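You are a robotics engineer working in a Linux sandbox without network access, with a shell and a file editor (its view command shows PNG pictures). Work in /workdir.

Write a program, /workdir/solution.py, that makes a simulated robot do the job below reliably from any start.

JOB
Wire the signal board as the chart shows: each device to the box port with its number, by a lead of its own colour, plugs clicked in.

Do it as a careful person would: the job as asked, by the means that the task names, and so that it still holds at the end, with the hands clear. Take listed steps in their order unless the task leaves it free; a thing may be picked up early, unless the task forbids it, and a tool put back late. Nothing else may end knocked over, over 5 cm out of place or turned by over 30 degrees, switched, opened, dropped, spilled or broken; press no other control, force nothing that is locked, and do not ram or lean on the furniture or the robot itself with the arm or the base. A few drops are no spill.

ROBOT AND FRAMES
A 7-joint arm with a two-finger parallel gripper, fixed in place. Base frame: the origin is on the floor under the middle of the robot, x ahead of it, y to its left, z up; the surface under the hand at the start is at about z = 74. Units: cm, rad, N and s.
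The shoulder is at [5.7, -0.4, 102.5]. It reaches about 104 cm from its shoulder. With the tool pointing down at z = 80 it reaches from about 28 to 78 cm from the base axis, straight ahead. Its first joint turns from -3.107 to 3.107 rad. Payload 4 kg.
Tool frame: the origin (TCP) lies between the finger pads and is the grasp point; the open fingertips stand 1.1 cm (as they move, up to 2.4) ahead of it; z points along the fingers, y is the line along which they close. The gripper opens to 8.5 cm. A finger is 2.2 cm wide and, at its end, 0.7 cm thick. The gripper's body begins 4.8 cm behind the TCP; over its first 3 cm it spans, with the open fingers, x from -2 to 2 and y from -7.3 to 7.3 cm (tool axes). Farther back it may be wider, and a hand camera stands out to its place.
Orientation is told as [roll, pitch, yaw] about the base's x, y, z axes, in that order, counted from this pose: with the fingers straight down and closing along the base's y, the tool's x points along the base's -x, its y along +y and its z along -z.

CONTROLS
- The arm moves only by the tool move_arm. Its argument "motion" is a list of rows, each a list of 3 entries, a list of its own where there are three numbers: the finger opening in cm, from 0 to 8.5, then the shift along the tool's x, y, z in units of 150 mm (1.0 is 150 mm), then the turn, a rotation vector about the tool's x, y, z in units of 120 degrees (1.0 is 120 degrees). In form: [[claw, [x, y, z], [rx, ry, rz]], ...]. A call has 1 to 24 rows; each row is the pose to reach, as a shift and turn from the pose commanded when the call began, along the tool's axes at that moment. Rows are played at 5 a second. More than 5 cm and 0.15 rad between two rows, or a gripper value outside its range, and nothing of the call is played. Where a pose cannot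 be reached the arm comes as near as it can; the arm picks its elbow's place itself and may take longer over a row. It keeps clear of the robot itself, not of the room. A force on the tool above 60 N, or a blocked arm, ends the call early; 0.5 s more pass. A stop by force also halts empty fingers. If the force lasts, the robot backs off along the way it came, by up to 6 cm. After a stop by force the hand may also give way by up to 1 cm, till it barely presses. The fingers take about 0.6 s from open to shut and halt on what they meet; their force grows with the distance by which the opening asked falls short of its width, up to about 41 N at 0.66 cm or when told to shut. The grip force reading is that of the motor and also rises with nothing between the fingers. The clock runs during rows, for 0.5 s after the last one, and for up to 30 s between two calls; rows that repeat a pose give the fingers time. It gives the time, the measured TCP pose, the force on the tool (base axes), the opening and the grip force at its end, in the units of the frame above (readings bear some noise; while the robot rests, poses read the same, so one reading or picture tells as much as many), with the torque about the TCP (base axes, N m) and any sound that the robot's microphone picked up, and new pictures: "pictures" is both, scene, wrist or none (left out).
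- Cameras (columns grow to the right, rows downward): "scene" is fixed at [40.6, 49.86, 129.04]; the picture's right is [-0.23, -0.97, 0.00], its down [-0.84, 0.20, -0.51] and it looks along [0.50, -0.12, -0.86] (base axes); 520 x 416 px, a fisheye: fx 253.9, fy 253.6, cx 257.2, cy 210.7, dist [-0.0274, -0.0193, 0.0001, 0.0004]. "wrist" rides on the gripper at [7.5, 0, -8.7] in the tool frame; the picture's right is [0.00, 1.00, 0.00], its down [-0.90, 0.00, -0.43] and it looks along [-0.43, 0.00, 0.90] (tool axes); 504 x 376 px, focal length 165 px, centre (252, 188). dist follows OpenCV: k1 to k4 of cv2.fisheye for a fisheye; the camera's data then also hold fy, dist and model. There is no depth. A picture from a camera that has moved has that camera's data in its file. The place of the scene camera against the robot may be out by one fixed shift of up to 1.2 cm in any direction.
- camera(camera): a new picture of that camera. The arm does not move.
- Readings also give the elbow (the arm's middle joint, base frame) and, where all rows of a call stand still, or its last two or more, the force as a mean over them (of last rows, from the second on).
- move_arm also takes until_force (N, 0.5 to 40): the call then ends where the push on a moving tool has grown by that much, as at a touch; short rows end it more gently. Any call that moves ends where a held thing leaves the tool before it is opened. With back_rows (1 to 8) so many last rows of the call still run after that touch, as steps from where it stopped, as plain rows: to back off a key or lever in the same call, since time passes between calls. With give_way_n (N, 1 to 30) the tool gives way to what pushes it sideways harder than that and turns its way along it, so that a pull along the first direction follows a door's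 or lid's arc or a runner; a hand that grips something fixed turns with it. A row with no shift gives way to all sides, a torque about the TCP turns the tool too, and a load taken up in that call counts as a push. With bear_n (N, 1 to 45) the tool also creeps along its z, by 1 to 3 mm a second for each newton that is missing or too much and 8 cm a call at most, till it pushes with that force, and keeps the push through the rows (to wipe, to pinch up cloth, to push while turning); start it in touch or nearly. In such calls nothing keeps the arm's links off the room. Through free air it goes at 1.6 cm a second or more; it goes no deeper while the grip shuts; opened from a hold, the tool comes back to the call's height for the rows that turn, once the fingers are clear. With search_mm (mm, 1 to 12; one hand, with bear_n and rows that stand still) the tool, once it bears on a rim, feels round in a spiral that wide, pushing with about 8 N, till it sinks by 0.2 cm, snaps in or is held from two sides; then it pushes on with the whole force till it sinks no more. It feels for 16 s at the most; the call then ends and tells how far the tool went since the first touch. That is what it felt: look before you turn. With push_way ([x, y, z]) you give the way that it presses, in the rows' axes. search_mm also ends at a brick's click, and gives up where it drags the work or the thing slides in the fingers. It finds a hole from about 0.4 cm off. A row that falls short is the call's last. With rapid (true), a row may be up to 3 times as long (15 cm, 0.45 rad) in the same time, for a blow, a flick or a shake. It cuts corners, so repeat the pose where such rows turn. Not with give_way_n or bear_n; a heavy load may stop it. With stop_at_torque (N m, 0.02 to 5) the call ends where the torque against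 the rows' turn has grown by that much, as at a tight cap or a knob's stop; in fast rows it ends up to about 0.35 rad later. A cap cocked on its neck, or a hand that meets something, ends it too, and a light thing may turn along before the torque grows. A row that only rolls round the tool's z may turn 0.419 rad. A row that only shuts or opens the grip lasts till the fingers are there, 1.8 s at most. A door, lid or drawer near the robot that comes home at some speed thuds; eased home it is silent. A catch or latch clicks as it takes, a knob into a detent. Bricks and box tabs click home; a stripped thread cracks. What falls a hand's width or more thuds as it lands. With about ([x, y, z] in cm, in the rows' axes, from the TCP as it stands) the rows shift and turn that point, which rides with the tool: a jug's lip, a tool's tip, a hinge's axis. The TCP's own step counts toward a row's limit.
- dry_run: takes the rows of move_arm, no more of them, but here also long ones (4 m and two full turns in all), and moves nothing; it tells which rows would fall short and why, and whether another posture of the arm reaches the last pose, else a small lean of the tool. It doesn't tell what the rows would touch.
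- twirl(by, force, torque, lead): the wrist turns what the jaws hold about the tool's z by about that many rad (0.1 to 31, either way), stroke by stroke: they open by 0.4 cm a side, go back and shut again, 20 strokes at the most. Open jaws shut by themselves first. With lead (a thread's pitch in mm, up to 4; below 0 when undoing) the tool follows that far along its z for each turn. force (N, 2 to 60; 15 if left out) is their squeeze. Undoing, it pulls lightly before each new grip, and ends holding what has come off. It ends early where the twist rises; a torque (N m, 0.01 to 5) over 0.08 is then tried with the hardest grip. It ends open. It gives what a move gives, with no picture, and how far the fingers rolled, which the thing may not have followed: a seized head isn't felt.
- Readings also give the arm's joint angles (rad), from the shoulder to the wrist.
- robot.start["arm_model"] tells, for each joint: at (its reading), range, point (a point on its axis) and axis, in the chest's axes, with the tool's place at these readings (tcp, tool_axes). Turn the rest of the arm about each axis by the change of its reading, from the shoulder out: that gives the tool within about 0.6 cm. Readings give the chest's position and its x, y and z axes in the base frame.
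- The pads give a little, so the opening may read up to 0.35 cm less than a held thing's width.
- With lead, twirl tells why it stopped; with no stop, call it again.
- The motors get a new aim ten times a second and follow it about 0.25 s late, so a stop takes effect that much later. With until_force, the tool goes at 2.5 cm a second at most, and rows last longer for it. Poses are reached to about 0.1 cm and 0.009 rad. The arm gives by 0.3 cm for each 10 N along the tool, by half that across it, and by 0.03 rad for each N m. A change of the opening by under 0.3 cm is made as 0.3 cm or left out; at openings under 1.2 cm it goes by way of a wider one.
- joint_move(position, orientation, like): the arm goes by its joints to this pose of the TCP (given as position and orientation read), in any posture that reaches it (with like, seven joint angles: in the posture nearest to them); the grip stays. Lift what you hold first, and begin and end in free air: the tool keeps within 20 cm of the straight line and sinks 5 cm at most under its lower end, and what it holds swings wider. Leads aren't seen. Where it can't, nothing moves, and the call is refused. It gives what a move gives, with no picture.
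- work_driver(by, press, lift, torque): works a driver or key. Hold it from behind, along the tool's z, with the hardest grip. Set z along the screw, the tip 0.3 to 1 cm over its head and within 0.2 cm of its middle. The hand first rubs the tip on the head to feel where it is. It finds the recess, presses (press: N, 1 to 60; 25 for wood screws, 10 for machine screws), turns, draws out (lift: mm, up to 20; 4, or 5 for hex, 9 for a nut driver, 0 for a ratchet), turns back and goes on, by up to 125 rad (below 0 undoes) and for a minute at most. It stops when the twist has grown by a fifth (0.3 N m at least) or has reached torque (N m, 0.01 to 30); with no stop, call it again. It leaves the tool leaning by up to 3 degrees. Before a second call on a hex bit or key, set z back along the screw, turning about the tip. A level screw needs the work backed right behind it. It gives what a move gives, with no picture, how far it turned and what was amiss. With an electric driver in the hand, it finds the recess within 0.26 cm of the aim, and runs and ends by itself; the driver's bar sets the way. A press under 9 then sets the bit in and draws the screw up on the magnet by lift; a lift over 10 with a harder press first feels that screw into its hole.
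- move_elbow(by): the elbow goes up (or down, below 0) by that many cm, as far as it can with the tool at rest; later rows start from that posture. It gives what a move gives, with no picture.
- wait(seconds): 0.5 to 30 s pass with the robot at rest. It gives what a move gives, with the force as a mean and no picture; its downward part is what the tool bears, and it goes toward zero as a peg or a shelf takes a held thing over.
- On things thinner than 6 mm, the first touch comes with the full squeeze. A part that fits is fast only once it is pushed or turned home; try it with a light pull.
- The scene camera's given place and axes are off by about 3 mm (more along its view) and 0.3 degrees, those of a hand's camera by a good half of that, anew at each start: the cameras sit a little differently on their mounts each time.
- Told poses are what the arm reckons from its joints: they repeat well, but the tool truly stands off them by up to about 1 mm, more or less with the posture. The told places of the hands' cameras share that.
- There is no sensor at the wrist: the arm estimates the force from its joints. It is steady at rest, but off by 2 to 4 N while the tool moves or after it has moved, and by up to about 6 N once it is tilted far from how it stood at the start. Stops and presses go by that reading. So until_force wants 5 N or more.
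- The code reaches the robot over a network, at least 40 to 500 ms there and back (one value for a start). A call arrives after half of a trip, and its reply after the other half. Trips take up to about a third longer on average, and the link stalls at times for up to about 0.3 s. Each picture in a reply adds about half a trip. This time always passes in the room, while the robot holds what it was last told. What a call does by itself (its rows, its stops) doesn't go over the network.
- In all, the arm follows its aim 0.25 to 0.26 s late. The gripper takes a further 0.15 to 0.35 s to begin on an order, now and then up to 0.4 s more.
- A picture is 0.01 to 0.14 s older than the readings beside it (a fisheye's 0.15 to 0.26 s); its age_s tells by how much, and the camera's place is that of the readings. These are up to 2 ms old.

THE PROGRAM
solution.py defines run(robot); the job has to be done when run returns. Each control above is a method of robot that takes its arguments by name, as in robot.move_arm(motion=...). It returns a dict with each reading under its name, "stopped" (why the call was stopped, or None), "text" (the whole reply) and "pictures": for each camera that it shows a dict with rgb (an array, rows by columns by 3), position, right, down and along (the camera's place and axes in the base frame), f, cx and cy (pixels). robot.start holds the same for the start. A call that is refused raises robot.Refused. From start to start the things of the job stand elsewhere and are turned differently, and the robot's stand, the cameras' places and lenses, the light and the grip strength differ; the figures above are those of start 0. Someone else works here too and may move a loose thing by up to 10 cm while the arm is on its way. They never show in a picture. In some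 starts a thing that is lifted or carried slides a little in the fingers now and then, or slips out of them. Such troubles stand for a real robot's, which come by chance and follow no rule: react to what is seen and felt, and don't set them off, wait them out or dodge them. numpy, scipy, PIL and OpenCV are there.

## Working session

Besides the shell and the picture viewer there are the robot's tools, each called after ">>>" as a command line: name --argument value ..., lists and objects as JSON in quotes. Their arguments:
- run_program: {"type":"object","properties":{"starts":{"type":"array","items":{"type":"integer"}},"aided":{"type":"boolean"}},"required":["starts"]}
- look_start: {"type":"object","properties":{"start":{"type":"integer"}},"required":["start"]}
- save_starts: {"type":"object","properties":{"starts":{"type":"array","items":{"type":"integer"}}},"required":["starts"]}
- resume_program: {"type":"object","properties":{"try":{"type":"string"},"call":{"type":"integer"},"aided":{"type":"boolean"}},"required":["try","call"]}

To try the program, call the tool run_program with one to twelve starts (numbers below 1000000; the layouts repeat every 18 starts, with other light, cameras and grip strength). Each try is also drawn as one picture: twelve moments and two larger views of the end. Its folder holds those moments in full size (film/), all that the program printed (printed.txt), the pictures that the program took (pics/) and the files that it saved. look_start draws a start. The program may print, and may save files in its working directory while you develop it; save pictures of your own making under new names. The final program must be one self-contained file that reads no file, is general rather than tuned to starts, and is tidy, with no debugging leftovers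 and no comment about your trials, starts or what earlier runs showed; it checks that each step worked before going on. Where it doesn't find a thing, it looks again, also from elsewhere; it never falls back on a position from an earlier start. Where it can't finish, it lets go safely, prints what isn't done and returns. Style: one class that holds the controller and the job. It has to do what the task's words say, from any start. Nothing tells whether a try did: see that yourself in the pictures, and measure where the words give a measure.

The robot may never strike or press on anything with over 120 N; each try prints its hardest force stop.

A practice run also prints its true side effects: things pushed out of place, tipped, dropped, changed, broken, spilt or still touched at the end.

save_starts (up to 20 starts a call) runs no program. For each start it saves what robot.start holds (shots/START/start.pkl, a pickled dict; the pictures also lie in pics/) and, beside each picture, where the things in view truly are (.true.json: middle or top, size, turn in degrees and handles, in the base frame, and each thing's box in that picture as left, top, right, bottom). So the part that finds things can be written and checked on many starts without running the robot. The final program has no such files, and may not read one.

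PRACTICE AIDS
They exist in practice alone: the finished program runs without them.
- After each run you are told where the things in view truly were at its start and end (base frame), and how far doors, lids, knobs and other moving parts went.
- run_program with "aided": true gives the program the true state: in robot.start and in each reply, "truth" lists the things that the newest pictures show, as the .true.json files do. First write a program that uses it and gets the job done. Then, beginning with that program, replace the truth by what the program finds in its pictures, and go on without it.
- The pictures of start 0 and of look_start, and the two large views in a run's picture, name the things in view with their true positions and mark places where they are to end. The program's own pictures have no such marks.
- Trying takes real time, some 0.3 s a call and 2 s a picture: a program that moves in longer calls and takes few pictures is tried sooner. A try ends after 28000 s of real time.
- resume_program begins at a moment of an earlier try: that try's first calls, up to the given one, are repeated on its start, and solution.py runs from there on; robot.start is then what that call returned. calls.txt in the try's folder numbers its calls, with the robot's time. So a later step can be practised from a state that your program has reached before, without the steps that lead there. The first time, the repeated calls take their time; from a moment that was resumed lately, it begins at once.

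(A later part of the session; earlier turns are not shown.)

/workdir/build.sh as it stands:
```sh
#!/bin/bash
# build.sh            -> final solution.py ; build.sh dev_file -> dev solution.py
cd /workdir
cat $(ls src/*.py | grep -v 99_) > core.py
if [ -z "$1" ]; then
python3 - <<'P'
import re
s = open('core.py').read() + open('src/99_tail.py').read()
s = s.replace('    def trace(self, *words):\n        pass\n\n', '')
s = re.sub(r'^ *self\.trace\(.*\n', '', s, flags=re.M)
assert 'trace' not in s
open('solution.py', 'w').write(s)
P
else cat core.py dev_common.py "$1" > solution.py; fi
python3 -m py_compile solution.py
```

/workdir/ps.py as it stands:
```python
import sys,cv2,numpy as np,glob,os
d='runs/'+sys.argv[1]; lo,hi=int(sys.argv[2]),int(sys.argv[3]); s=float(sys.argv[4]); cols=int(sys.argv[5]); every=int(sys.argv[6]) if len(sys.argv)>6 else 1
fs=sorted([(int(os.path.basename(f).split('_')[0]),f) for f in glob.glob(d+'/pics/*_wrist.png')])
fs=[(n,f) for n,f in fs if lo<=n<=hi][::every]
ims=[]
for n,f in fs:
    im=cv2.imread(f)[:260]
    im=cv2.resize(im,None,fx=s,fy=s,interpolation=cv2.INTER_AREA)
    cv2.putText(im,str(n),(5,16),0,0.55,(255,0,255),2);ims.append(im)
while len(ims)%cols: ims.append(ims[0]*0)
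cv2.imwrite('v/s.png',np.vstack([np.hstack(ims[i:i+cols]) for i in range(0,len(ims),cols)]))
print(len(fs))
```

View /workdir/v/e.png

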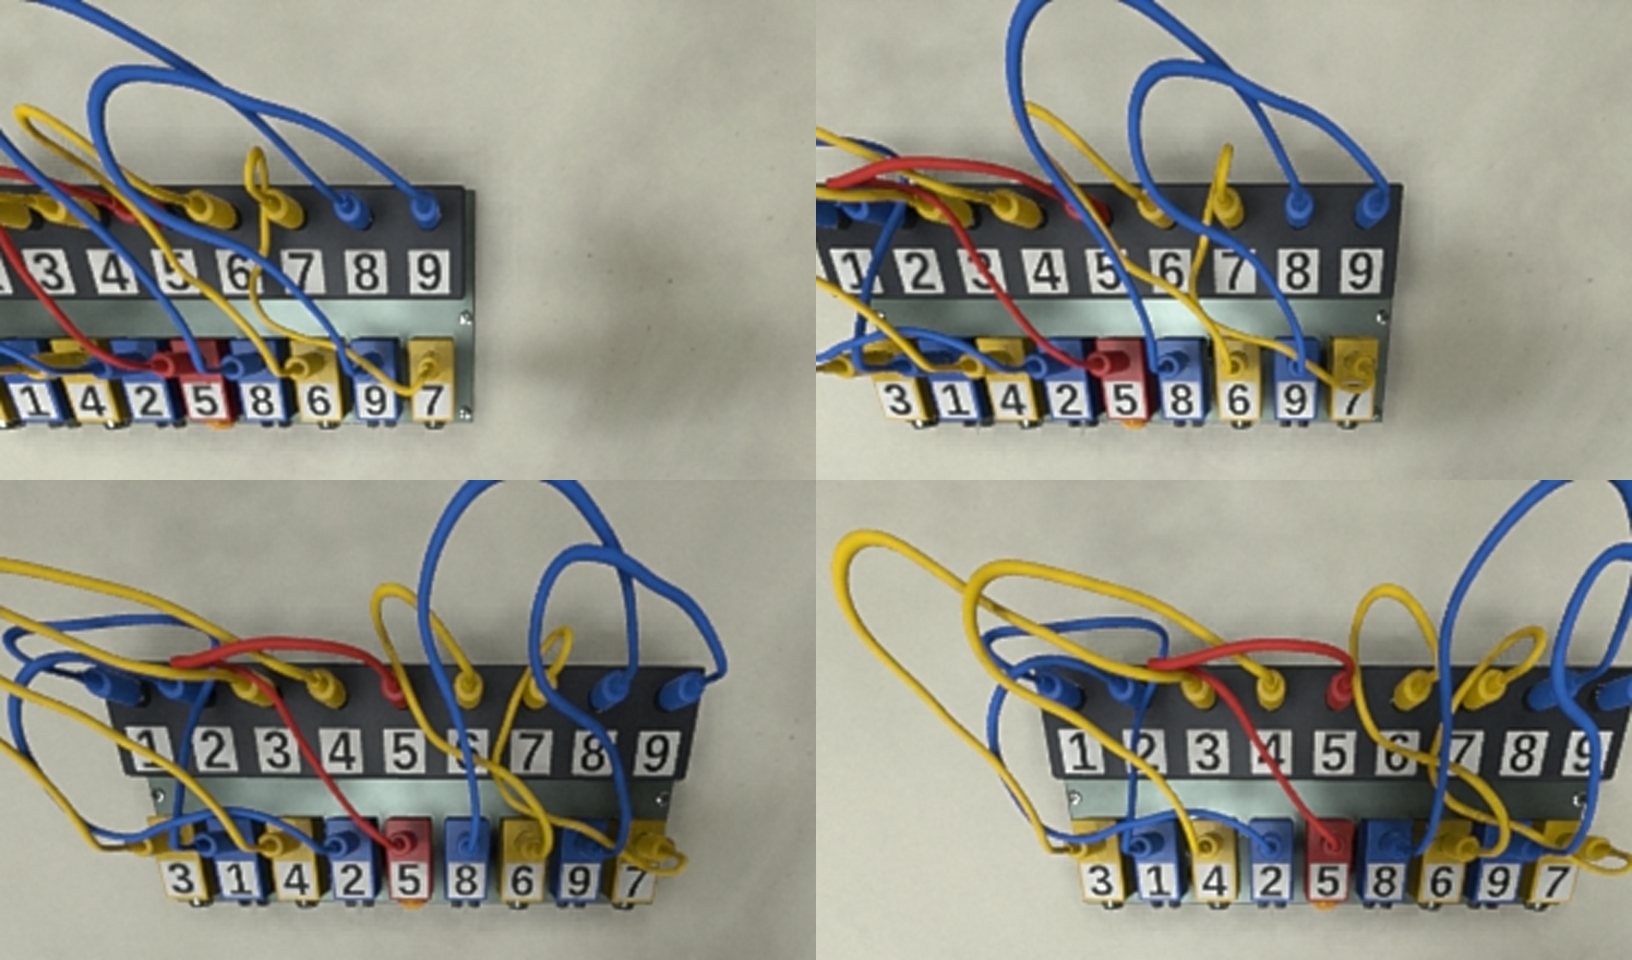

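View /workdir/v/s.png

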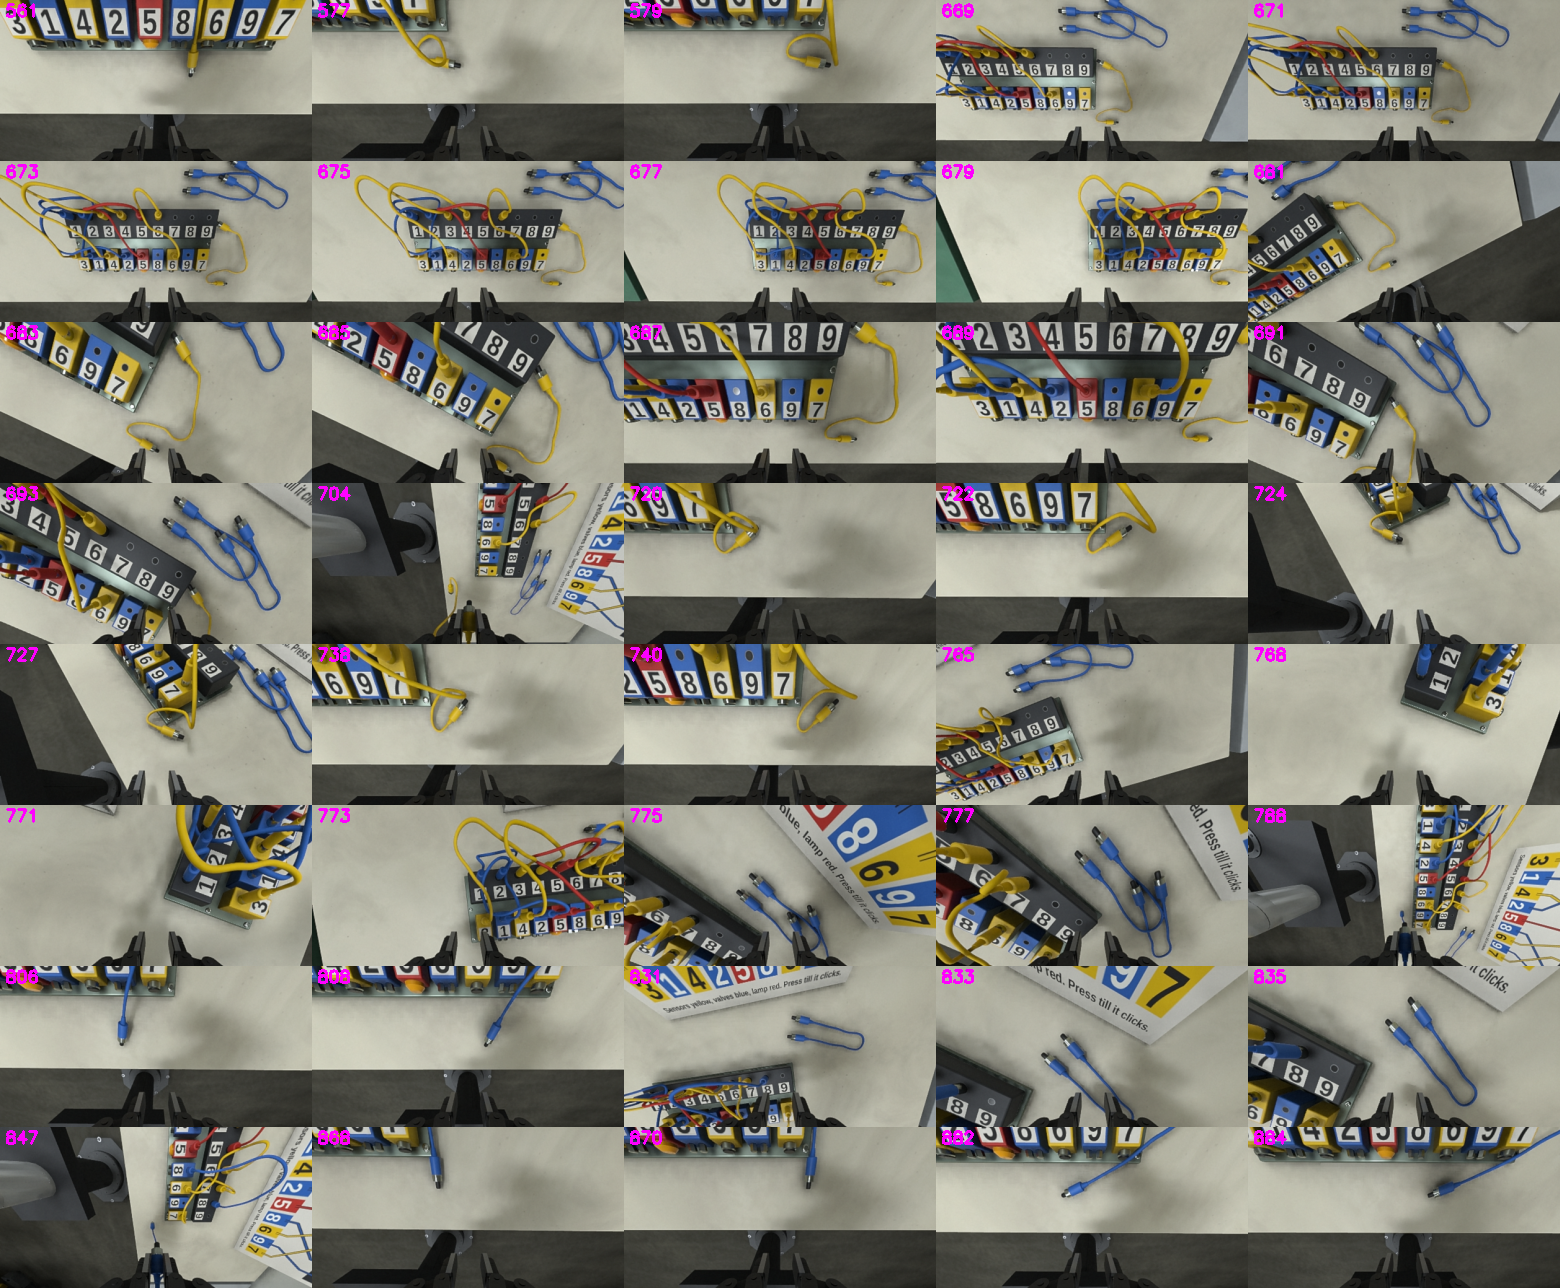

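```bash
cd /workdir; cat dev_common.py; cat d_a.py; cat mkr.py; cat sm.py; cat off.py
```

```text
import pickle, time, sys, traceback
np.set_printoptions(precision=2, suppress=True, linewidth=220)
LOG = open("log.txt", "w")
class Counter:
    def __init__(self, robot, n=0):
        self.__dict__.update(r=robot, n=n, start=robot.start, Refused=robot.Refused, last=None)
    def __getattr__(self, name):
        f = getattr(self.r, name)
        def call(**k):
            self.n += 1
            self.last = f(**k)
            return self.last
        return call
class DevBase(SignalBoardJob):
    def __init__(self, robot, state=None):
        self.t0 = time.time(); self.shots = []
        if state:
            d = pickle.load(open(state, "rb")); n = d.pop("n")
            self.__dict__.update(d); self.robot = Counter(robot, n)
            if "position" in robot.start: self.note(robot.start)
            self.__dict__.setdefault("pressed", []); self.__dict__.setdefault("exits", {}); self.__dict__.setdefault("turned", []); self.__dict__.setdefault("blocked", None)
            for w in self.wires: w.__dict__.setdefault("landings", 0); w.__dict__.setdefault("snarls", 0)
        else:
            super().__init__(Counter(robot))
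    def checkpoint(self, name):
        d = {k: v for k, v in self.__dict__.items() if k not in ("robot", "shots", "t0", "reply")}
        d["n"] = self.robot.n
        d["reply"] = {k: v for k, v in self.reply.items() if k != "pictures"}
        pickle.dump(d, open("ck_%s.pkl" % name, "wb")); self.log("CHECKPOINT", name, "call", self.robot.n)
    def log(self, *a):
        print("[%5.0f %4.0f]" % (self.reply["time"], time.time() - self.t0), *a, file=LOG, flush=True)
    def note(self, reply):
        super().note(reply)
        h = reply.get("heard")
        if h and h != "snap": self.log("HEARD", h, "call", getattr(self.robot, "n", 0))
    def shoot(self):
        s = super().shoot()
        self.shots.append(Record(rgb=s.rgb.astype(np.uint8), f=s.f, tcp=s.tcp, tool=s.tool, centre=s.centre, time=self.reply["time"], joints=self.joints, truth=self.robot.last.get("truth")))
        s.id = len(self.shots) - 1
        return s
    def play(self, poses, opening=None, **o):
        ok = super().play(poses, opening, **o)
        if not ok and not ("until_force" in o and self.reply["stopped"]):
            self.log("play failed:", self.position, self.joints, [l[:160] for l in self.reply["text"].split("\n") if l.startswith(("stopped", "out of"))])
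        return ok
    def swing(self, p, a, j):
        t = self.reply["time"]; q = self.joints
        ok = super().swing(p, a, j); self.log("swing", ok, "%.1fs" % (self.reply["time"] - t)); return ok
    def raise_elbow(self):
        t = self.reply["time"]; q = self.joints; p = self.position
        super().raise_elbow(); self.log("elbow", q, "->", self.joints, self.position - p, "%.1fs" % (self.reply["time"] - t))
    def dump(self, **extra):
        pickle.dump(dict(shots=self.shots, board=self.board, mount=self.mount, chart=self.chart, table=self.table, white=self.white, edge=self.edge, **extra), open("dump.pkl", "wb"))
    bits = []
    def trace(self, *a):
        if a[0] in ("peck", "push"): return self.bits.append(a[1])
        if a[0] == "measured":
            for p in a[1]: self.log("measured", self.to_board(p.centre) + [0, 0, 4], np.degrees([heading_of(p.way), np.arcsin(p.way[2])]), round(float(p.score), 2), "#%d" % (len(self.shots) - 1))
            return
        if any(isinstance(x, str) and x == "@" for x in a):
            bits = " ".join(map(str, self.bits)) if a[0] == "PUSH" else list(self.bits); self.bits.clear()
            a = [bits if isinstance(x, str) and x == "@" else x for x in a]
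        self.log(*[np.round(x, 2) if isinstance(x, (float, np.floating)) else x for x in a], "#%d" % (len(self.shots) - 1))
    def scene(self):
        return self.robot.camera(camera="scene")
    def things(self, colour, near=None, reach=34, fresh=True):
        r = self.scene() if fresh else self.robot.last
        out = []
        for t in r.get("truth") or []:
            if colour in t["name"] and ("plug" in t["name"] or "lead" in t["name"]):
                c = np.array(t["centre"])
                if near is None or length(c - near) < reach:
                    b = self.to_board(c) + [0, 0, 4]
                    if "plug" in t["name"]: out.append("P(%.1f %.1f %.1f t%d)" % (*b, t.get("tilt", 0)))
                    else: out.append("L(%.0f %.0f %.0f)" % tuple(b))
        return " ".join(out)
    def lead_state(self, A, reply=None):
        r = reply or self.robot.last
        T = r.get("truth") or []
        for t in T:
            if "lead" in t["name"]:
                c = np.array(t["corners"])
                for cc in (c, c[::-1]):
                    if length(cc[0] - A) < 3.6:
                        ps = [p for p in T if "plug" in p["name"] and length(np.array(p["centre"]) - cc[-1]) < 3.2]
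                        ps.sort(key=lambda p: abs(length(np.array(p["centre"]) - cc[-1]) - 2.67))
                        B = np.array(ps[0]["centre"]) if ps else None
                        return cc, B
        return None, None
    def lead_text(self, A, sock):
        cc, B = self.lead_state(A)
        if cc is None: return "unseen"
        s = self.socket_local(sock) - [0, 0, 4]
        f = lambda p: "(%.0f %.0f %.0f)" % tuple(self.to_board(p) - s)
        if B is None: return "tail%s" % f(cc[-1]) + " via " + f(cc[1]) + f(cc[2])
        w = unit(B - cc[-1])
        return "B(%5.1f %5.1f %4.1f h%4d p%3d)" % (*(self.to_board(B - 0.425 * w) - s), np.degrees(heading_of(w)), np.degrees(np.arcsin(w[2]))) + " via " + f(cc[1]) + f(cc[2])
class Dev(DevBase):
    LIMIT = 3600
    def trace(self, *a):
        if a[0] == "FREE END" and self.robot.last.get("truth") is not None:
            a = a + ("|", self.lead_text(self.socket_point(self.wire.device) + 2.1 * UP, self.wire.device), "bend", self.wire.bend)
        super().trace(*a)
    def check_sockets(self, known):
        super().check_sockets(known); self.trace("looked")
    def work(self):
        self.log("survey", self.board.origin, len(self.loose)); super().work()
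    def attempt(self, step, *a):
        import io, contextlib
        with contextlib.redirect_stdout(io.StringIO()): return super().attempt(step, *a)
    def advance(self, wire):
        self.wire = wire
        if wire.steps == 1:
            wire.steps = 0; self.checkpoint("w%d" % [w is wire for w in self.wires].index(True)); wire.steps = 1
        if wire.steps > 20 or self.reply["time"] > self.LIMIT: raise SystemExit
        super().advance(wire)
def run(robot):
    j = Dev(robot)
    try:
        j.run(); j.log("END", len(j.seated))
    except SystemExit: j.log("STOPPED")
    except Exception:
        j.log(traceback.format_exc()[-900:])
    j.dump()
# mkr.py run wire [limit]: dev build that resumes from a checkpoint
import sys,subprocess,pickle,glob
d=glob.glob('/workdir/runs/'+sys.argv[1])[0]; ck='%s/ck_w%s.pkl'%(d,sys.argv[2])
s=open('d_a.py').read()
s=s.replace('j = Dev(robot)','Dev.survey = lambda s: None; j = Dev(robot, "%s")'%ck)
if len(sys.argv)>3: s=s.replace('LIMIT = 3600','LIMIT = %s'%sys.argv[3])
open('d_r.py','w').write(s); subprocess.run(['./build.sh','d_r.py'])
import core
print('call',pickle.load(open(ck,'rb'))['n'])
import sys,glob,re
# compact summary of logs: sm.py run-number [starts]
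for d in sorted(glob.glob('/workdir/runs/%s_start*'%sys.argv[1]),key=lambda d:int(d.split('start')[1])):
    st=d.split('start')[1]
    if len(sys.argv)>2 and st not in sys.argv[2:]: continue
    out=[]
    for l in open(d+'/log.txt'):
        m=re.match(r'\[ *(\d+) +\d+\] (.*)',l)
        if not m:
            if l.strip(): out.append('\n   '+l.strip()[:150])
            continue
        t,b=m.groups(); k=b.split()[0]; sh=b.split('#')[-1] if '#' in b else ''
        if k=='CHECKPOINT': out.append('\n %s@%s/%ss'%(b.split()[1],b.split()[3],t))
        elif k=='chosen': out.append('pick'+('' if 'True' in b else '(crude)'))
        elif k=='PECKS':
            s=re.match(r"PECKS \('(.)\w+', (\d)\) (\S+) \[(.*?)\]",b); out.append('%s%s:%d'%(s[1],s[2],len(s[4].split(',')))+('' if abs(float(s[3]))<0.25 else '(s%s)'%s[3]))
        elif k=='PUSH': out[-1]+='/%d%s'%(b.count('/'),'' if 'True' in b else ' NOCLICK')
        elif k=='FREE':
            n=[float(x) for x in re.findall(r'-?\d+\.?\d*',b.split('|')[0].split('#')[0])]
            if 'None' in b: out.append('B:none#%s'%sh+' '+b.split('|')[-1].split('via')[0].strip()*('|' in b))
            else: out.append('B(%.1f %.0f h%d p%d)%s'%(n[2],n[3],n[5],n[6],'' if 'True' in b else 'crude'))
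        elif k=='TROUBLE': out.append('!%s#%s'%(b[8:].split(' #')[0].replace('the ','')[-42:],sh))
        elif k=='HANGS':
            n=[float(x) for x in re.findall(r'-?\d+\.?\d*',b)]; out.append('h?#%s'%sh if n[0]<0.45 else 'h%+.0f'%n[1])
        elif k=='SLID': out.append('slid'+b[b.index(']')+1:].split('#')[0].rstrip())
        elif k=='SNAG': out.append('SNAG')
        elif k=='PRESS': out.append('PRESS'+b[8]+b[b.index(',')+2])
        elif k=='pecks': out.append('x')
        elif k=='set': out.append('set')
        elif k=='MET': out.append('MET')
        elif k=='drawn': out.append('drawn')
        elif k in('cable','swing','measured','insertion','closing','hanging','grip','pecks','survey'): pass
        elif k=='elbow': out.append('e')
        elif 'held t' in b: out.append('SLIP')
        else: out.append(b[:110])
    print('== start',st,' '.join(out))
# offline helpers
import pickle,glob,sys,numpy as np,cv2,time
from core import *
np.set_printoptions(precision=2,suppress=True,linewidth=200)
class FakeRobot:
    class Refused(Exception): pass
def load(tag):
    d=sorted(glob.glob('runs/*'+tag))[-1]
    st=int(d.split('start')[-1])
    D=pickle.load(open(d+'/dump.pkl','rb'))
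    r=FakeRobot(); r.start=pickle.load(open('shots/%d/start.pkl'%(st%18),'rb'))
    j=SignalBoardJob(r); j.mount=D['mount']; j.board=D['board']; j.chart=D['chart']
    for k in ('table','white','edge'):
        if k in D: setattr(j,k,D[k])
    shots=[]
    for s in D['shots']:
        s.rgb=s.rgb.astype(np.float32); s.tints={}
        if not hasattr(s,'free'):
            rows,columns=np.indices(s.rgb.shape[:2])
            s.free=(rows<s.centre[1]+4.5+0.6*np.maximum(np.abs(columns-s.centre[0])-50,0)).astype(np.float32)
        shots.append(s)
    return j,shots,D
def save(name,ims,cols=1,scale=1):
    ims=[np.clip(i,0,255).astype(np.uint8) for i in ims]
    ims=[np.dstack([i]*3) if i.ndim==2 else i for i in ims]
    H=max(i.shape[0] for i in ims);W=max(i.shape[1] for i in ims)
    ims=[cv2.copyMakeBorder(i,0,H-i.shape[0]+2,0,W-i.shape[1]+2,cv2.BORDER_CONSTANT) for i in ims]
    while len(ims)%cols: ims.append(ims[0]*0)
    im=np.vstack([np.hstack(ims[i:i+cols]) for i in range(0,len(ims),cols)])
    if scale!=1: im=cv2.resize(im,None,fx=scale,fy=scale,interpolation=cv2.INTER_CUBIC if scale>1 else cv2.INTER_AREA)
    cv2.imwrite('v/'+name+'.png',im[...,::-1])
def draw_plug(j,s,im,p,col=(255,0,255),k=1):
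    f=axes_from(p.way,np.cross(p.way,p.centre-j.eye(s)[0])); c=np.array([level(a) for a in np.arange(16)*np.pi/8])@f.T
    for part in (BARREL,PIN):
        r=(j.project(s,np.concatenate([p.centre+a*p.way+b*c for a,b in part]))+.5)*k-.5
        cv2.polylines(im,[(cv2.convexHull(r.astype(np.float32))*16).astype(np.int32)],True,col,1,cv2.LINE_AA,4)
def bright(s): return np.clip(s.rgb*210/np.percentile(s.rgb,90),0,255).astype(np.uint8).copy()
def from_ck(tag,w):
    d=sorted(glob.glob('runs/*'+tag))[-1]
    j=SignalBoardJob.__new__(SignalBoardJob); j.__dict__.update(pickle.load(open(d+'/ck_w%d.pkl'%w,'rb'))); j.trace=lambda *a:print(*a); return j
def put(j,q):
    j.joints=np.array(q,float); t,a,_,_=j.forward(j.joints[None]); j.position,j.axes=t[0],a[0]; j.aim=(t[0],a[0])
def why(j,chain,count=28):
    st=j.spread(chain,count)[0]; ax=attitude(st[:,3:]); q=j.joints[None].copy(); out=[]
    for k in range(count):
        a,m=j.approach_joints(q,st[k:k+1,:3],ax[k:k+1],3)
        P,R=j.hand_at(st[k,:3],ax[k],READY); gap=(np.minimum(j.fixture_gap(P),P[:,2]-j.table-0.5)-R).min()
        print(k,st[k,:3],np.degrees(st[k,3:]),a[0],"miss %.3f jump %.2f gap %.1f arm %.1f"%(m[0],np.abs(a-q).max(),gap,j.arm_gap(a)[0])); q=a
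```

```bash
cd /workdir; python3 sm.py 074 | cut -c1-260 | head -120
```

```text
== start 84 
 w0@27/61s pick h+0 d1:1/2 B(-9.3 13 h117 p-17)crude set B(-10.3 15 h115 p-14) p0:2/3 
 w1@97/226s pick e h+2 d3:1/3 B(-8.2 -7 h-173 p-14) e p1:3/3 
 w2@159/372s pick(crude) MET !fingers met something beside plug#25 set h-2 d0:1/3 B(-6.8 22 h96 p-6) p2:2/3 
 w3@244/579s pick(crude) !fingers did not close on plug alone#36 e set h+2 d2:1/2 B(-9.8 11 h139 p-9) p3:1/2 
 w4@326/775s pick h+1 d4:1/3 B(-10.6 7 h-153 p-22) p4:1/3 
 w5@380/902s e pick h+3 d6:1/2 B(-7.5 -19 h178 p-8) p5:1/3 
 w6@433/1034s pick(crude) e h+1 d8:1/3 B(-7.9 -26 h172 p-25) p6:2/3 
 w7@490/1168s pick h+4 d5:1/4 B(-8.2 -9 h150 p0)crude set B(-10.0 -2 h102 p0) p7:1/3 
 w8@562/1342s pick(crude) MET !fingers met something beside plug#73 set h+1 d7:1/3 B(-7.5 -9 h-139 p-26) SLIP !t tool; commanded pose is now measured one#89 B(-8.6 -4 h177 p-34) p8:1/3 looked #97 END 18
== start 85 
 w0@26/60s pick h+2 d1:1/2 B(-10.9 9 h142 p-22) p0:2/3 
 w1@81/197s pick(crude) !fingers did not close on plug alone#17 MET !fingers met something beside plug#19 set h+2 x d3:16/2 B(-5.9 2 h-172 p-26)crude set B(-8.1 10 h134 p-36) p1:2/2 
 w2@242/570s pick(crude) set h+1 d0:1/3 B(-8.3 4 h-177 p-37) p2:2/2 
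 w3@315/750s pick e h-3 d2:1/4 B(-5.9 -2 h179 p-9)crude set B(-7.9 9 h121 p-28) p3:1/2 
 w4@386/926s pick h+1 d4:1/2 B(-7.4 -11 h179 p-13) p4:3/3 
 w5@448/1076s pick e h+1 d6:1/2 B(-9.3 -16 h168 p-31) p5:2/2 
 w6@503/1207s pick drawn e h-0 d8:1/2 B(-14.6 -11 h-168 p0) p6:3/8 NOCLICK slid -0.26/5 NOCLICK slid -0.26/5 NOCLICK slid -0.28/5 NOCLICK slid -0.48/5 NOCLICK !plug did not click in#78 set TURN ('port', 5) [-90. -10.] #78 play failed: [58.01  7.29 83.12] [ 0.0
 w7@694/1632s pick h+0 d5:4/3 B(-7.4 -15 h-177 p-37) p7:3/3 
 w8@761/1793s pick(crude) set e h+1 d7:1/2 B(-6.8 -21 h177 p-6) p8:1/3 looked #101 END 18
== start 86 
 w0@26/64s pick h+2 d1:1/3 B(-11.7 5 h158 p-21) p0:2/4 
 w1@83/207s pick e h+0 d3:1/2 B(-9.0 -3 h168 p-25) p1:1/3 
 w2@137/344s pick e h+2 d0:1/2 B(-6.6 13 h122 p-41) e e !there is no way to socket#28 set B(-9.0 17 h111 p-12) p2:2/3 
 w3@223/558s pick(crude) set h+0 d2:1/3 B(-7.4 9 h138 p-31) p3:2/3 
 w4@296/737s pick h+2 d4:1/3 B:none#63 unseen bend 1.0 #63 HEARD pop call 373 h+1 d4:1/2 B(-16.3 6 h-148 p16)crude set B(-11.0 -4 h-95 p7)crude set B(-14.5 2 h-121 p-23) e p4:8/3 
 w5@462/1098s pick h+0 d6:1/2 e B(-8.0 -17 h160 p-38) p5:8/8 NOCLICK slid -0.09 p5:3/5 NOCLICK slid -0.26/4 
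 w6@569/1344s pick h+3 d8:1/3 B(-8.4 -24 h170 p-10) !plug slipped out of fingers#88 SLIP B(-5.8 -24 h176 p-11) p6:8/3 
 w7@653/1529s pick(crude) pick h?#97 h-1 x d5:3/6 B(-10.7 -17 h-157 p-32) p7:8/3 
 w8@765/1774s pick h-0 d7:1/2 B(-6.4 -22 h-177 p-7) p8:1/3 looked #112 END 18
== start 87 
 w0@27/55s pick(crude) across #11 set h+1 d1:1/3 B(-10.3 14 h120 p-21) e p0:2/3 
 w1@102/223s pick(crude) set h+1 d3:1/3 B(-7.3 -7 h-169 p-41) x p1:2/4 
 w2@206/429s pick h+1 d0:1/3 B(-8.6 16 h142 p-32) e p2:2/4 
 w3@265/555s pick(crude) set h+0 d2:1/3 B(-5.7 -2 h-179 p-23)crude set B(-10.4 15 h112 p-13) p3:2/4 
 w4@356/756s pick h-0 d4:1/3 B(-10.7 13 h164 p-22) e p4:2/3 
 w5@414/876s pick(crude) e drawn e e drawn e across #62 set h+0 d6:1/3 B(-11.1 -1 h-154 p-25) e p5:2/3 
 w6@532/1131s pick(crude) drawn set h-0 d8:1/3 B(-13.7 -12 h-155 p-23) p6:1/3 
 w7@620/1312s pick(crude) set h+1 d5:1/8 B(-8.3 -13 h173 p-36) p7:1/3 
 w8@698/1487s pick pick(crude) set h-2 e d7:3/6 B(-7.8 -13 h-125 p-21) p8:1/3 looked #108 END 18
== start 88 
 w0@26/61s pick h-1 d1:1/2 B(-9.7 5 h154 p-28) x x slid -0.09 p0:3/5 NOCLICK slid -0.0 p0:8(s-0.26)/3 
 w1@184/393s pick h+0 d3:3/2 B(-9.1 -8 h-166 p-33) x x slid 0.0 x slid -0.23/5 NOCLICK slid -0.1 x slid -0.18 p1:1(s-0.4)/5 NOCLICK !plug did not click in#20 set TURN ('port', 0) [-90. -35.] #20 play failed: [62.29 22.43 82.93] [ 0.15  1.47  0.14  0.09 -0.66  
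 w2@491/1040s pick e h+2 d0:1/2 B(-8.7 10 h167 p-37) p2:3/6 
 w3@555/1202s pick(crude) set h+1 d2:1/2 B(-8.8 7 h140 p-30) p3:2/2 
 w4@627/1377s pick h+1 d4:1/2 B(-10.0 12 h167 p-24) e p4:3/3 
 w5@688/1524s pick(crude) set h+1 d6:1/2 B(-8.5 -17 h166 p-34) p5:2/2 
 w6@758/1692s pick h+1 d8:1/2 B(-13.1 -22 h161 p-11) p6:2/3 
 w7@814/1826s pick set set e h+0 d5:1/2 B(-8.3 -12 h167 p-35) p7:2/3 
 w8@907/2043s pick(crude) set h+2 d7:7/3 B(-7.6 -9 h-139 p-30) SLIP !t tool; commanded pose is now measured one#84 B(-8.9 -8 h-144 p-31) e p8:2/3 looked #92 END 18
== start 89 
 w0@26/53s pick h+2 d1:1/3 B(-15.2 5 h168 p7) x p0:9/8 NOCLICK slid -0.17 p0:1/5 NOCLICK slid -0.26/5 NOCLICK slid -0.21/5 NOCLICK slid 0.23 p0:3/5 NOCLICK !plug did not click in#14 set B:none#18 unseen bend -1.0 #18 HEARD pop call 202 h+1 d1:1/3 B(-7.0 2 h105
 w1@246/498s pick e h-2 d3:3/3 B(-7.3 0 h139 p-30) p1:2/3 
 w2@309/630s pick(crude) set e h+1 d0:1/2 B(-7.6 8 h173 p-37) p2:2/3 
 w3@383/792s pick(crude) e set h+0 d2:1/4 B(-8.7 1 h166 p-34) p3:1/3 
 w4@455/956s pick h+0 d4:1/3 B(-9.5 7 h-141 p-24) p4:2/3 
 w5@512/1075s pick h+1 d6:1/3 B(-10.0 -14 h154 p-28) p5:2/3 
 w6@568/1192s pick(crude) set h+3 e d8:1/4 B(-9.7 -25 h170 p0) p6:1/3 
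 w7@643/1360s pick(crude) set set h+0 d5:1/5 B(-8.4 -12 h169 p-36) p7:2/6 
 w8@739/1576s pick pick(crude) set set h+0 d7:6/4 B(-0.9 -22 h-156 p-27) p8:1/3 looked #101 END 18
== start 90 
 w0@27/58s pick h+1 d1:1/2 B:none#32 unseen bend -1.0 #32 HEARD pop call 101 h+0 d1:1/3 B(-7.6 2 h160 p-34) x p0:1/2 
 w1@163/325s pick pick h-1 d3:1/2 B(-9.6 -2 h83 p-50) p1:1/3 
 w2@243/492s pick(crude) e drawn drawn MET !fingers met something beside plug#65 h-3 d0:1/2 B(-8.8 13 h151 p-24) p2:1/2 
 w3@344/710s pick(crude) e set h-0 h-4 d2:1/2 B(-6.2 7 h153 p-39)crude set B(-9.0 11 h127 p-16) p3:1/3 
 w4@431/900s pick h+2 d4:1/2 B:none#106 B(-20.0   2.3 -3.0 h-157 p-59) HEARD pop call 507 h+1 d4:4/2 B(-9.3 8 h-144 p-24) p4:1/3 
 w5@552/1130s e pick h+4 d6:1/2 e B:none#133 unseen bend -1.0 #133 HEARD pop call 628 h-0 d6:1/2 B(-15.8 -15 h166 p8) x p5:9/4 
 w6@718/1458s pick(crude) pick h+0 d8:1/2 B(-8.7 -9 h-152 p-30) p6:4/3 
 w7@783/1598s pick(crude) set e h+1 d5:1/2 B(-7.3 -17 h172 p-42) p7:1/2 
 w8@852/1750s pick(crude) set h+0 d7:1/3 B(-1.6 -21 h-153 p-22) p8:1/3 looked #175 END 18
== start 91 
 w0@26/52s pick across #11 set h+0 d1:3/3 B(-8.8 7 h139 p-27) x p0:2/3 
 w1@129/264s pick(crude) e set h+1 d3:1/2 B(-6.7 5 h135 p-33)crude set B(-8.9 6 h117 p-19) p1:1/3 
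 w2@215/442s pick h+1 d0:1/6 B(-8.7 12 h157 p-27) p2:1/3 
 w3@276/580s pick(crude) set h+1 d2:1/3 B(-8.4 7 h144 p-28) p3:1/3 
 w4@347/728s pick h+1 d4:1/3 B(-8.3 -8 h170 p-37) p4:2/3 
 w5@403/843s pick(crude) across #52 set h+0 d6:1/3 B(-7.9 -15 h153 p-38) p5:2/3 
 w6@478/1012s pick(crude) e pick e h+0 d8:1/3 B(-10.5 -24 h165 p-13) p6:2/3 
 w7@543/1146s pick MET !fingers met something beside plug#70 h-0 d5:1/3 B(-6.6 -11 h-169 p-28)crude set B(-9.3 -2 h140 p-26) p7:2/2 
 w8@623/1315s pick(crude) set h+1 d7:1/3 B(-8.5 -10 h-154 p-35) p8:2/3 looked #92 END 18
== start 92 
 w0@26/53s pick h+1 d1:1/2 B(-9.1 6 h148 p-27) p0:1/6 
 w1@80/174s pick h+1 d3:1/3 B(-7.4 2 h126 p-27) p1:1/3 
 w2@134/293s pick h+1 d0:1/2 B(-8.3 12 h156 p-34) p2:3/4 
 w3@194/425s pick(crude) set h+1 x d2:1/3 B(-8.3 7 h140 p-30) p3:2/3 
 w4@292/621s pick h-0 d4:1/2 e B(-15.3 10 h177 p1)crude set B(-9.4 -5 h-104 p0) p4:1/4 
 w5@362/769s e pick(crude) set h-2 d6:1/2 B(-7.8 -17 h156 p-36) p5:1/3 
 w6@432/922s pick h+2 d8:1/2 B(-8.0 -26 h170 p-9) p6:1/3 
 w7@484/1035s pick(crude) pick(crude) set set h+0 d5:3/4 B(-6.6 -12 h172 p-43) p7:1/3 
 w8@604/1283s pick(crude) set set h-0 d7:1/2 B(-6.6 -19 h171 p-17) p8:3/3 looked #101 END 18
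== start 93 
 w0@26/54s pick h+0 d1:1/3 B(-8.9 8 h140 p-27) p0:1/3 
 w1@78/173s pick(crude) set h+0 d3:1/2 B(-8.5 -3 h169 p-29) p1:1/3 
 w2@147/320s pick(crude) e set e h+0 d0:1/3 B(-8.5 11 h159 p-35) p2:1/3 
 w3@219/478s pick(crude) set e MET !fingers met something beside plug#38 h?#41 h?#42 x x slid -0.28/5 NOCLICK slid -0.28/3 B:none#62 unseen bend 1.0 #62 HEARD pop call 409 h?#63 h?#64 d2:1/2 B:none#76 unseen bend 1.0 #76 HEARD pop call 461 e h+4 h+3 d2:1/2 B:n
 w4@721/1447s pick h+2 d4:1/2 B(-9.5 -8 h170 p-31) p4:2/3 
 w5@784/1580s pick e h+2 d6:1/2 B(-10.5 -18 h172 p-10) p5:1/3 
 w6@839/1697s pick(crude) across #146 set MET !fingers met something beside plug#149 MET !fingers met something beside plug#151 SLIP !plug slipped out of fingers#153 h+8 d8:2/4 B:none#159 unseen bend -1.0 #159 HEARD pop call 933 h+8 d8:1/3 e B(-4.6 -21 h-66 p-
 w7@1002/2041s pick(crude) pick h+1 d5:1/2 B(-7.8 -11 h160 p-40) p7:3/3 
 w8@1067/2184s pick MET !fingers met something beside plug#180 h+1 d7:1/3 B(-9.8 -7 h103 p-22) p8:1(s0.25)/3 pick e h+0 d2:1/8 NOCLICK slid -0.21/5 NOCLICK slid -0.22/5 NOCLICK slid -0.22/5 NOCLICK slid -0.18 d2:1(s-0.35)/5 NOCLICK !plug did not click in#201 a
== start 94 
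 w0@26/62s pick h+0 d1:1/2 B(-9.1 12 h121 p-26) p0:2/2 
 w1@79/196s pick h+0 d3:1/3 B(-8.9 -4 h170 p-34) p1:2/3 
 w2@135/335s pick(crude) set h+1 d0:1/2 B(-6.8 12 h155 p-36) p2:3/3 
 w3@212/528s pick(crude) set h+1 d2:1/4 B(-8.2 -0 h169 p-36) p3:2/2 
 w4@286/719s pick e h+0 d4:1/2 B(-8.9 8 h-151 p-36) p4:8/3 
 w5@359/890s e pick h+3 d6:1/2 B(-10.0 -17 h173 p-31) p5:2/2 
 w6@414/1026s pick e h+2 d8:1/2 B(-11.3 -25 h170 p-11) p6:8/3 
 w7@484/1189s pick h+2 d5:1/2 B(-10.0 -10 h175 p-24) x p7:18/8 NOCLICK slid -0.43/5 NOCLICK slid -0.09 p7:5/3 
 w8@641/1542s pick(crude) set e h+1 d7:3/5 B(-6.3 -21 h177 p-11)crude set B(-8.4 -18 h162 p-6)crude set B(-9.1 -11 h118 p-23) p8:8/3 looked #83 END 18
== start 95 e 
 w0@27/61s pick(crude) across #11 set h+0 d1:1/6 B(-10.7 11 h130 p-18) p0:2/3 
 w1@104/243s pick(crude) set h+0 d3:1/2 B(-7.1 -4 h172 p-42) p1:1/3 
 w2@177/411s pick h+2 d0:1/3 B(-6.7 13 h150 p-40) p2:3/3 
 w3@238/551s pick(crude) drawn across #41 set h-0 d2:1/3 B(-9.4 9 h124 p-21) p3:2/3 
 w4@331/772s pick h+1 d4:1/3 B(-11.2 8 h-156 p-24) p4:2/3 
 w5@388/898s pick(crude) e across #56 e set h-3 d6:1/2 B(-8.0 -14 h156 p-34) x p5:2/2 
 w6@488/1122s pick h+0 d8:1/3 B(-9.0 -25 h167 p-9) p6:1/3 
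 w7@542/1242s pick(crude) set h+1 d5:1/3 B(-7.1 -12 h171 p-41) p7:1/3 
 w8@616/1410s pick(crude) set drawn h+1 d7:1/3 B(-8.4 -6 h-155 p-32) p8:2/3 looked #98 END 18
```

```bash
cd /workdir; python3 ps.py 075_start98 700 1340 0.5 6 1; grep -n "def unplug" -A 10 src/70_insert.py; grep -n "def find_free_end" -A 28 src/80_job.py; grep -n "def advance" -A 32 src/80_job.py
```

```text
78
327:    def unplug(self, socket, wire):
328-        """Takes a plug out of its socket again."""
329-        self.pinch_seated(socket, wire, -wire.bend)
330-        self.glide(self.aim[0] + 3 * UP, step=1.0)
331-        if self.popped or self.still_holds():
332-            self.seated.remove(socket)
333-        self.popped = False
334-        self.check_hold()
335-
336-    def press_again(self, socket, wire):
337-        """Pushes home a plug that may have been drawn part of the way out."""
146:    def find_free_end(self, wire, anchor):
147-        """The measured second plug of a lead that has one end in the anchor socket, and a grasp for it."""
148-        base = self.socket_point(anchor)
149-
150-        def rate(plug):
151-            lying = plug.centre[2] < self.table + PLUG_RADIUS + 0.1
152-            if self.is_known(plug, wire.others) or length(plug.centre - base) > 28 or (lying and self.bend_of(plug)):
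153-                return np.inf
154-            return (length(plug.centre - wire.end) / 4 + 3 * lying
155-                    + 2 * ramp(plug.way @ unit(base - plug.centre), 0, 0.7))
156-
157-        places = [place for place in self.surroundings(wire.end) if length(place[0] - base) < 24]
158-        places.insert(1, (self.from_board([PLATE_SPAN[0] - 0.6, self.to_board(wire.end)[1], 2.5 - BOARD_HEIGHT]), 0.7))
159-        plug, grasp = self.search(wire, places, rate)
160-        if grasp:
161-            return plug, grasp
162-        if self.hangs_over_edge(wire.end):
163-            wire.inwards = min(wire.inwards + 2.7, 3.5)
164-        else:
165-            wire.inwards = wire.inwards - 1.5 if wire.inwards > -1 else 1.5
166-        return None, None
167-
168-    def take_lead(self, wire):
169-        """Takes a loose lead by one plug; False if it first had to be laid within reach."""
170-        plug, grasp = self.find_lead(wire, -np.sign(self.plan_insertion(wire.device)))
171-        wire.end = plug.centre
172-        wire.others = [p for p in self.loose if p.colour == wire.colour and length(p.centre - plug.centre) > 5.5]
173-        if (grasp is None or self.missed(plug) >= 2 or (wire.moves < 3 and grasp.cost > 10)
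174-                or (wire.moves == 0 and plug.score < 0.8)):
204:    def advance(self, wire):
205-        """Takes the next step that a wire needs."""
206-        if self.held is not None:
207-            self.let_go()
208-        if not self.seated_of(wire):
209-            wire.styles = self.styles_for(wire.device, STEEP, wire.moves)
210-            if self.take_lead(wire):
211-                self.plug_first_end(wire)
212-            return
213-        anchor, = self.seated_of(wire)
214-        socket = wire.port if anchor == wire.device else wire.device
215-        wire.styles = self.styles_for(socket, SHALLOW, 2 * wire.moves)
216-        plug, grasp = self.find_free_end(wire, anchor) if wire.moves < 4 else (None, None)
217-        self.trace("FREE END", self.to_board(wire.end)[:2], plug and (self.to_board(plug.centre) + [0, 0, 4], np.degrees([heading_of(plug.way), np.arcsin(plug.way[2])]), grasp.for_plugging))
218-        if plug is None:
219-            self.forgive(wire.end)
220-            self.unplug(anchor, wire)
221-            self.plug_first_end(wire)
222-            return
223-        wire.end, wire.moves = plug.centre, wire.moves + 1
224-        self.take(plug, grasp)
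225-        if grasp.for_plugging:
226-            bearing = self.plan_insertion(socket)
227-            self.carry_free_end(anchor, socket, bearing)
228-            self.insert(socket, bearing)
229-        else:
230-            wire.end = self.stand_free_end(wire)
231-
232-    def let_go(self):
233-        """Lowers the held plug onto what is under it and opens the fingers; gives its place."""
234-        tip = self.position + self.axes @ (self.held.centre + TIP * self.held.way)
235-        self.glide(self.position - max(tip[2] - self.table - PLUG_RADIUS, 0) * UP, step=0.4, until_force=7)
236-        place = self.position + self.axes @ self.held.centre
```

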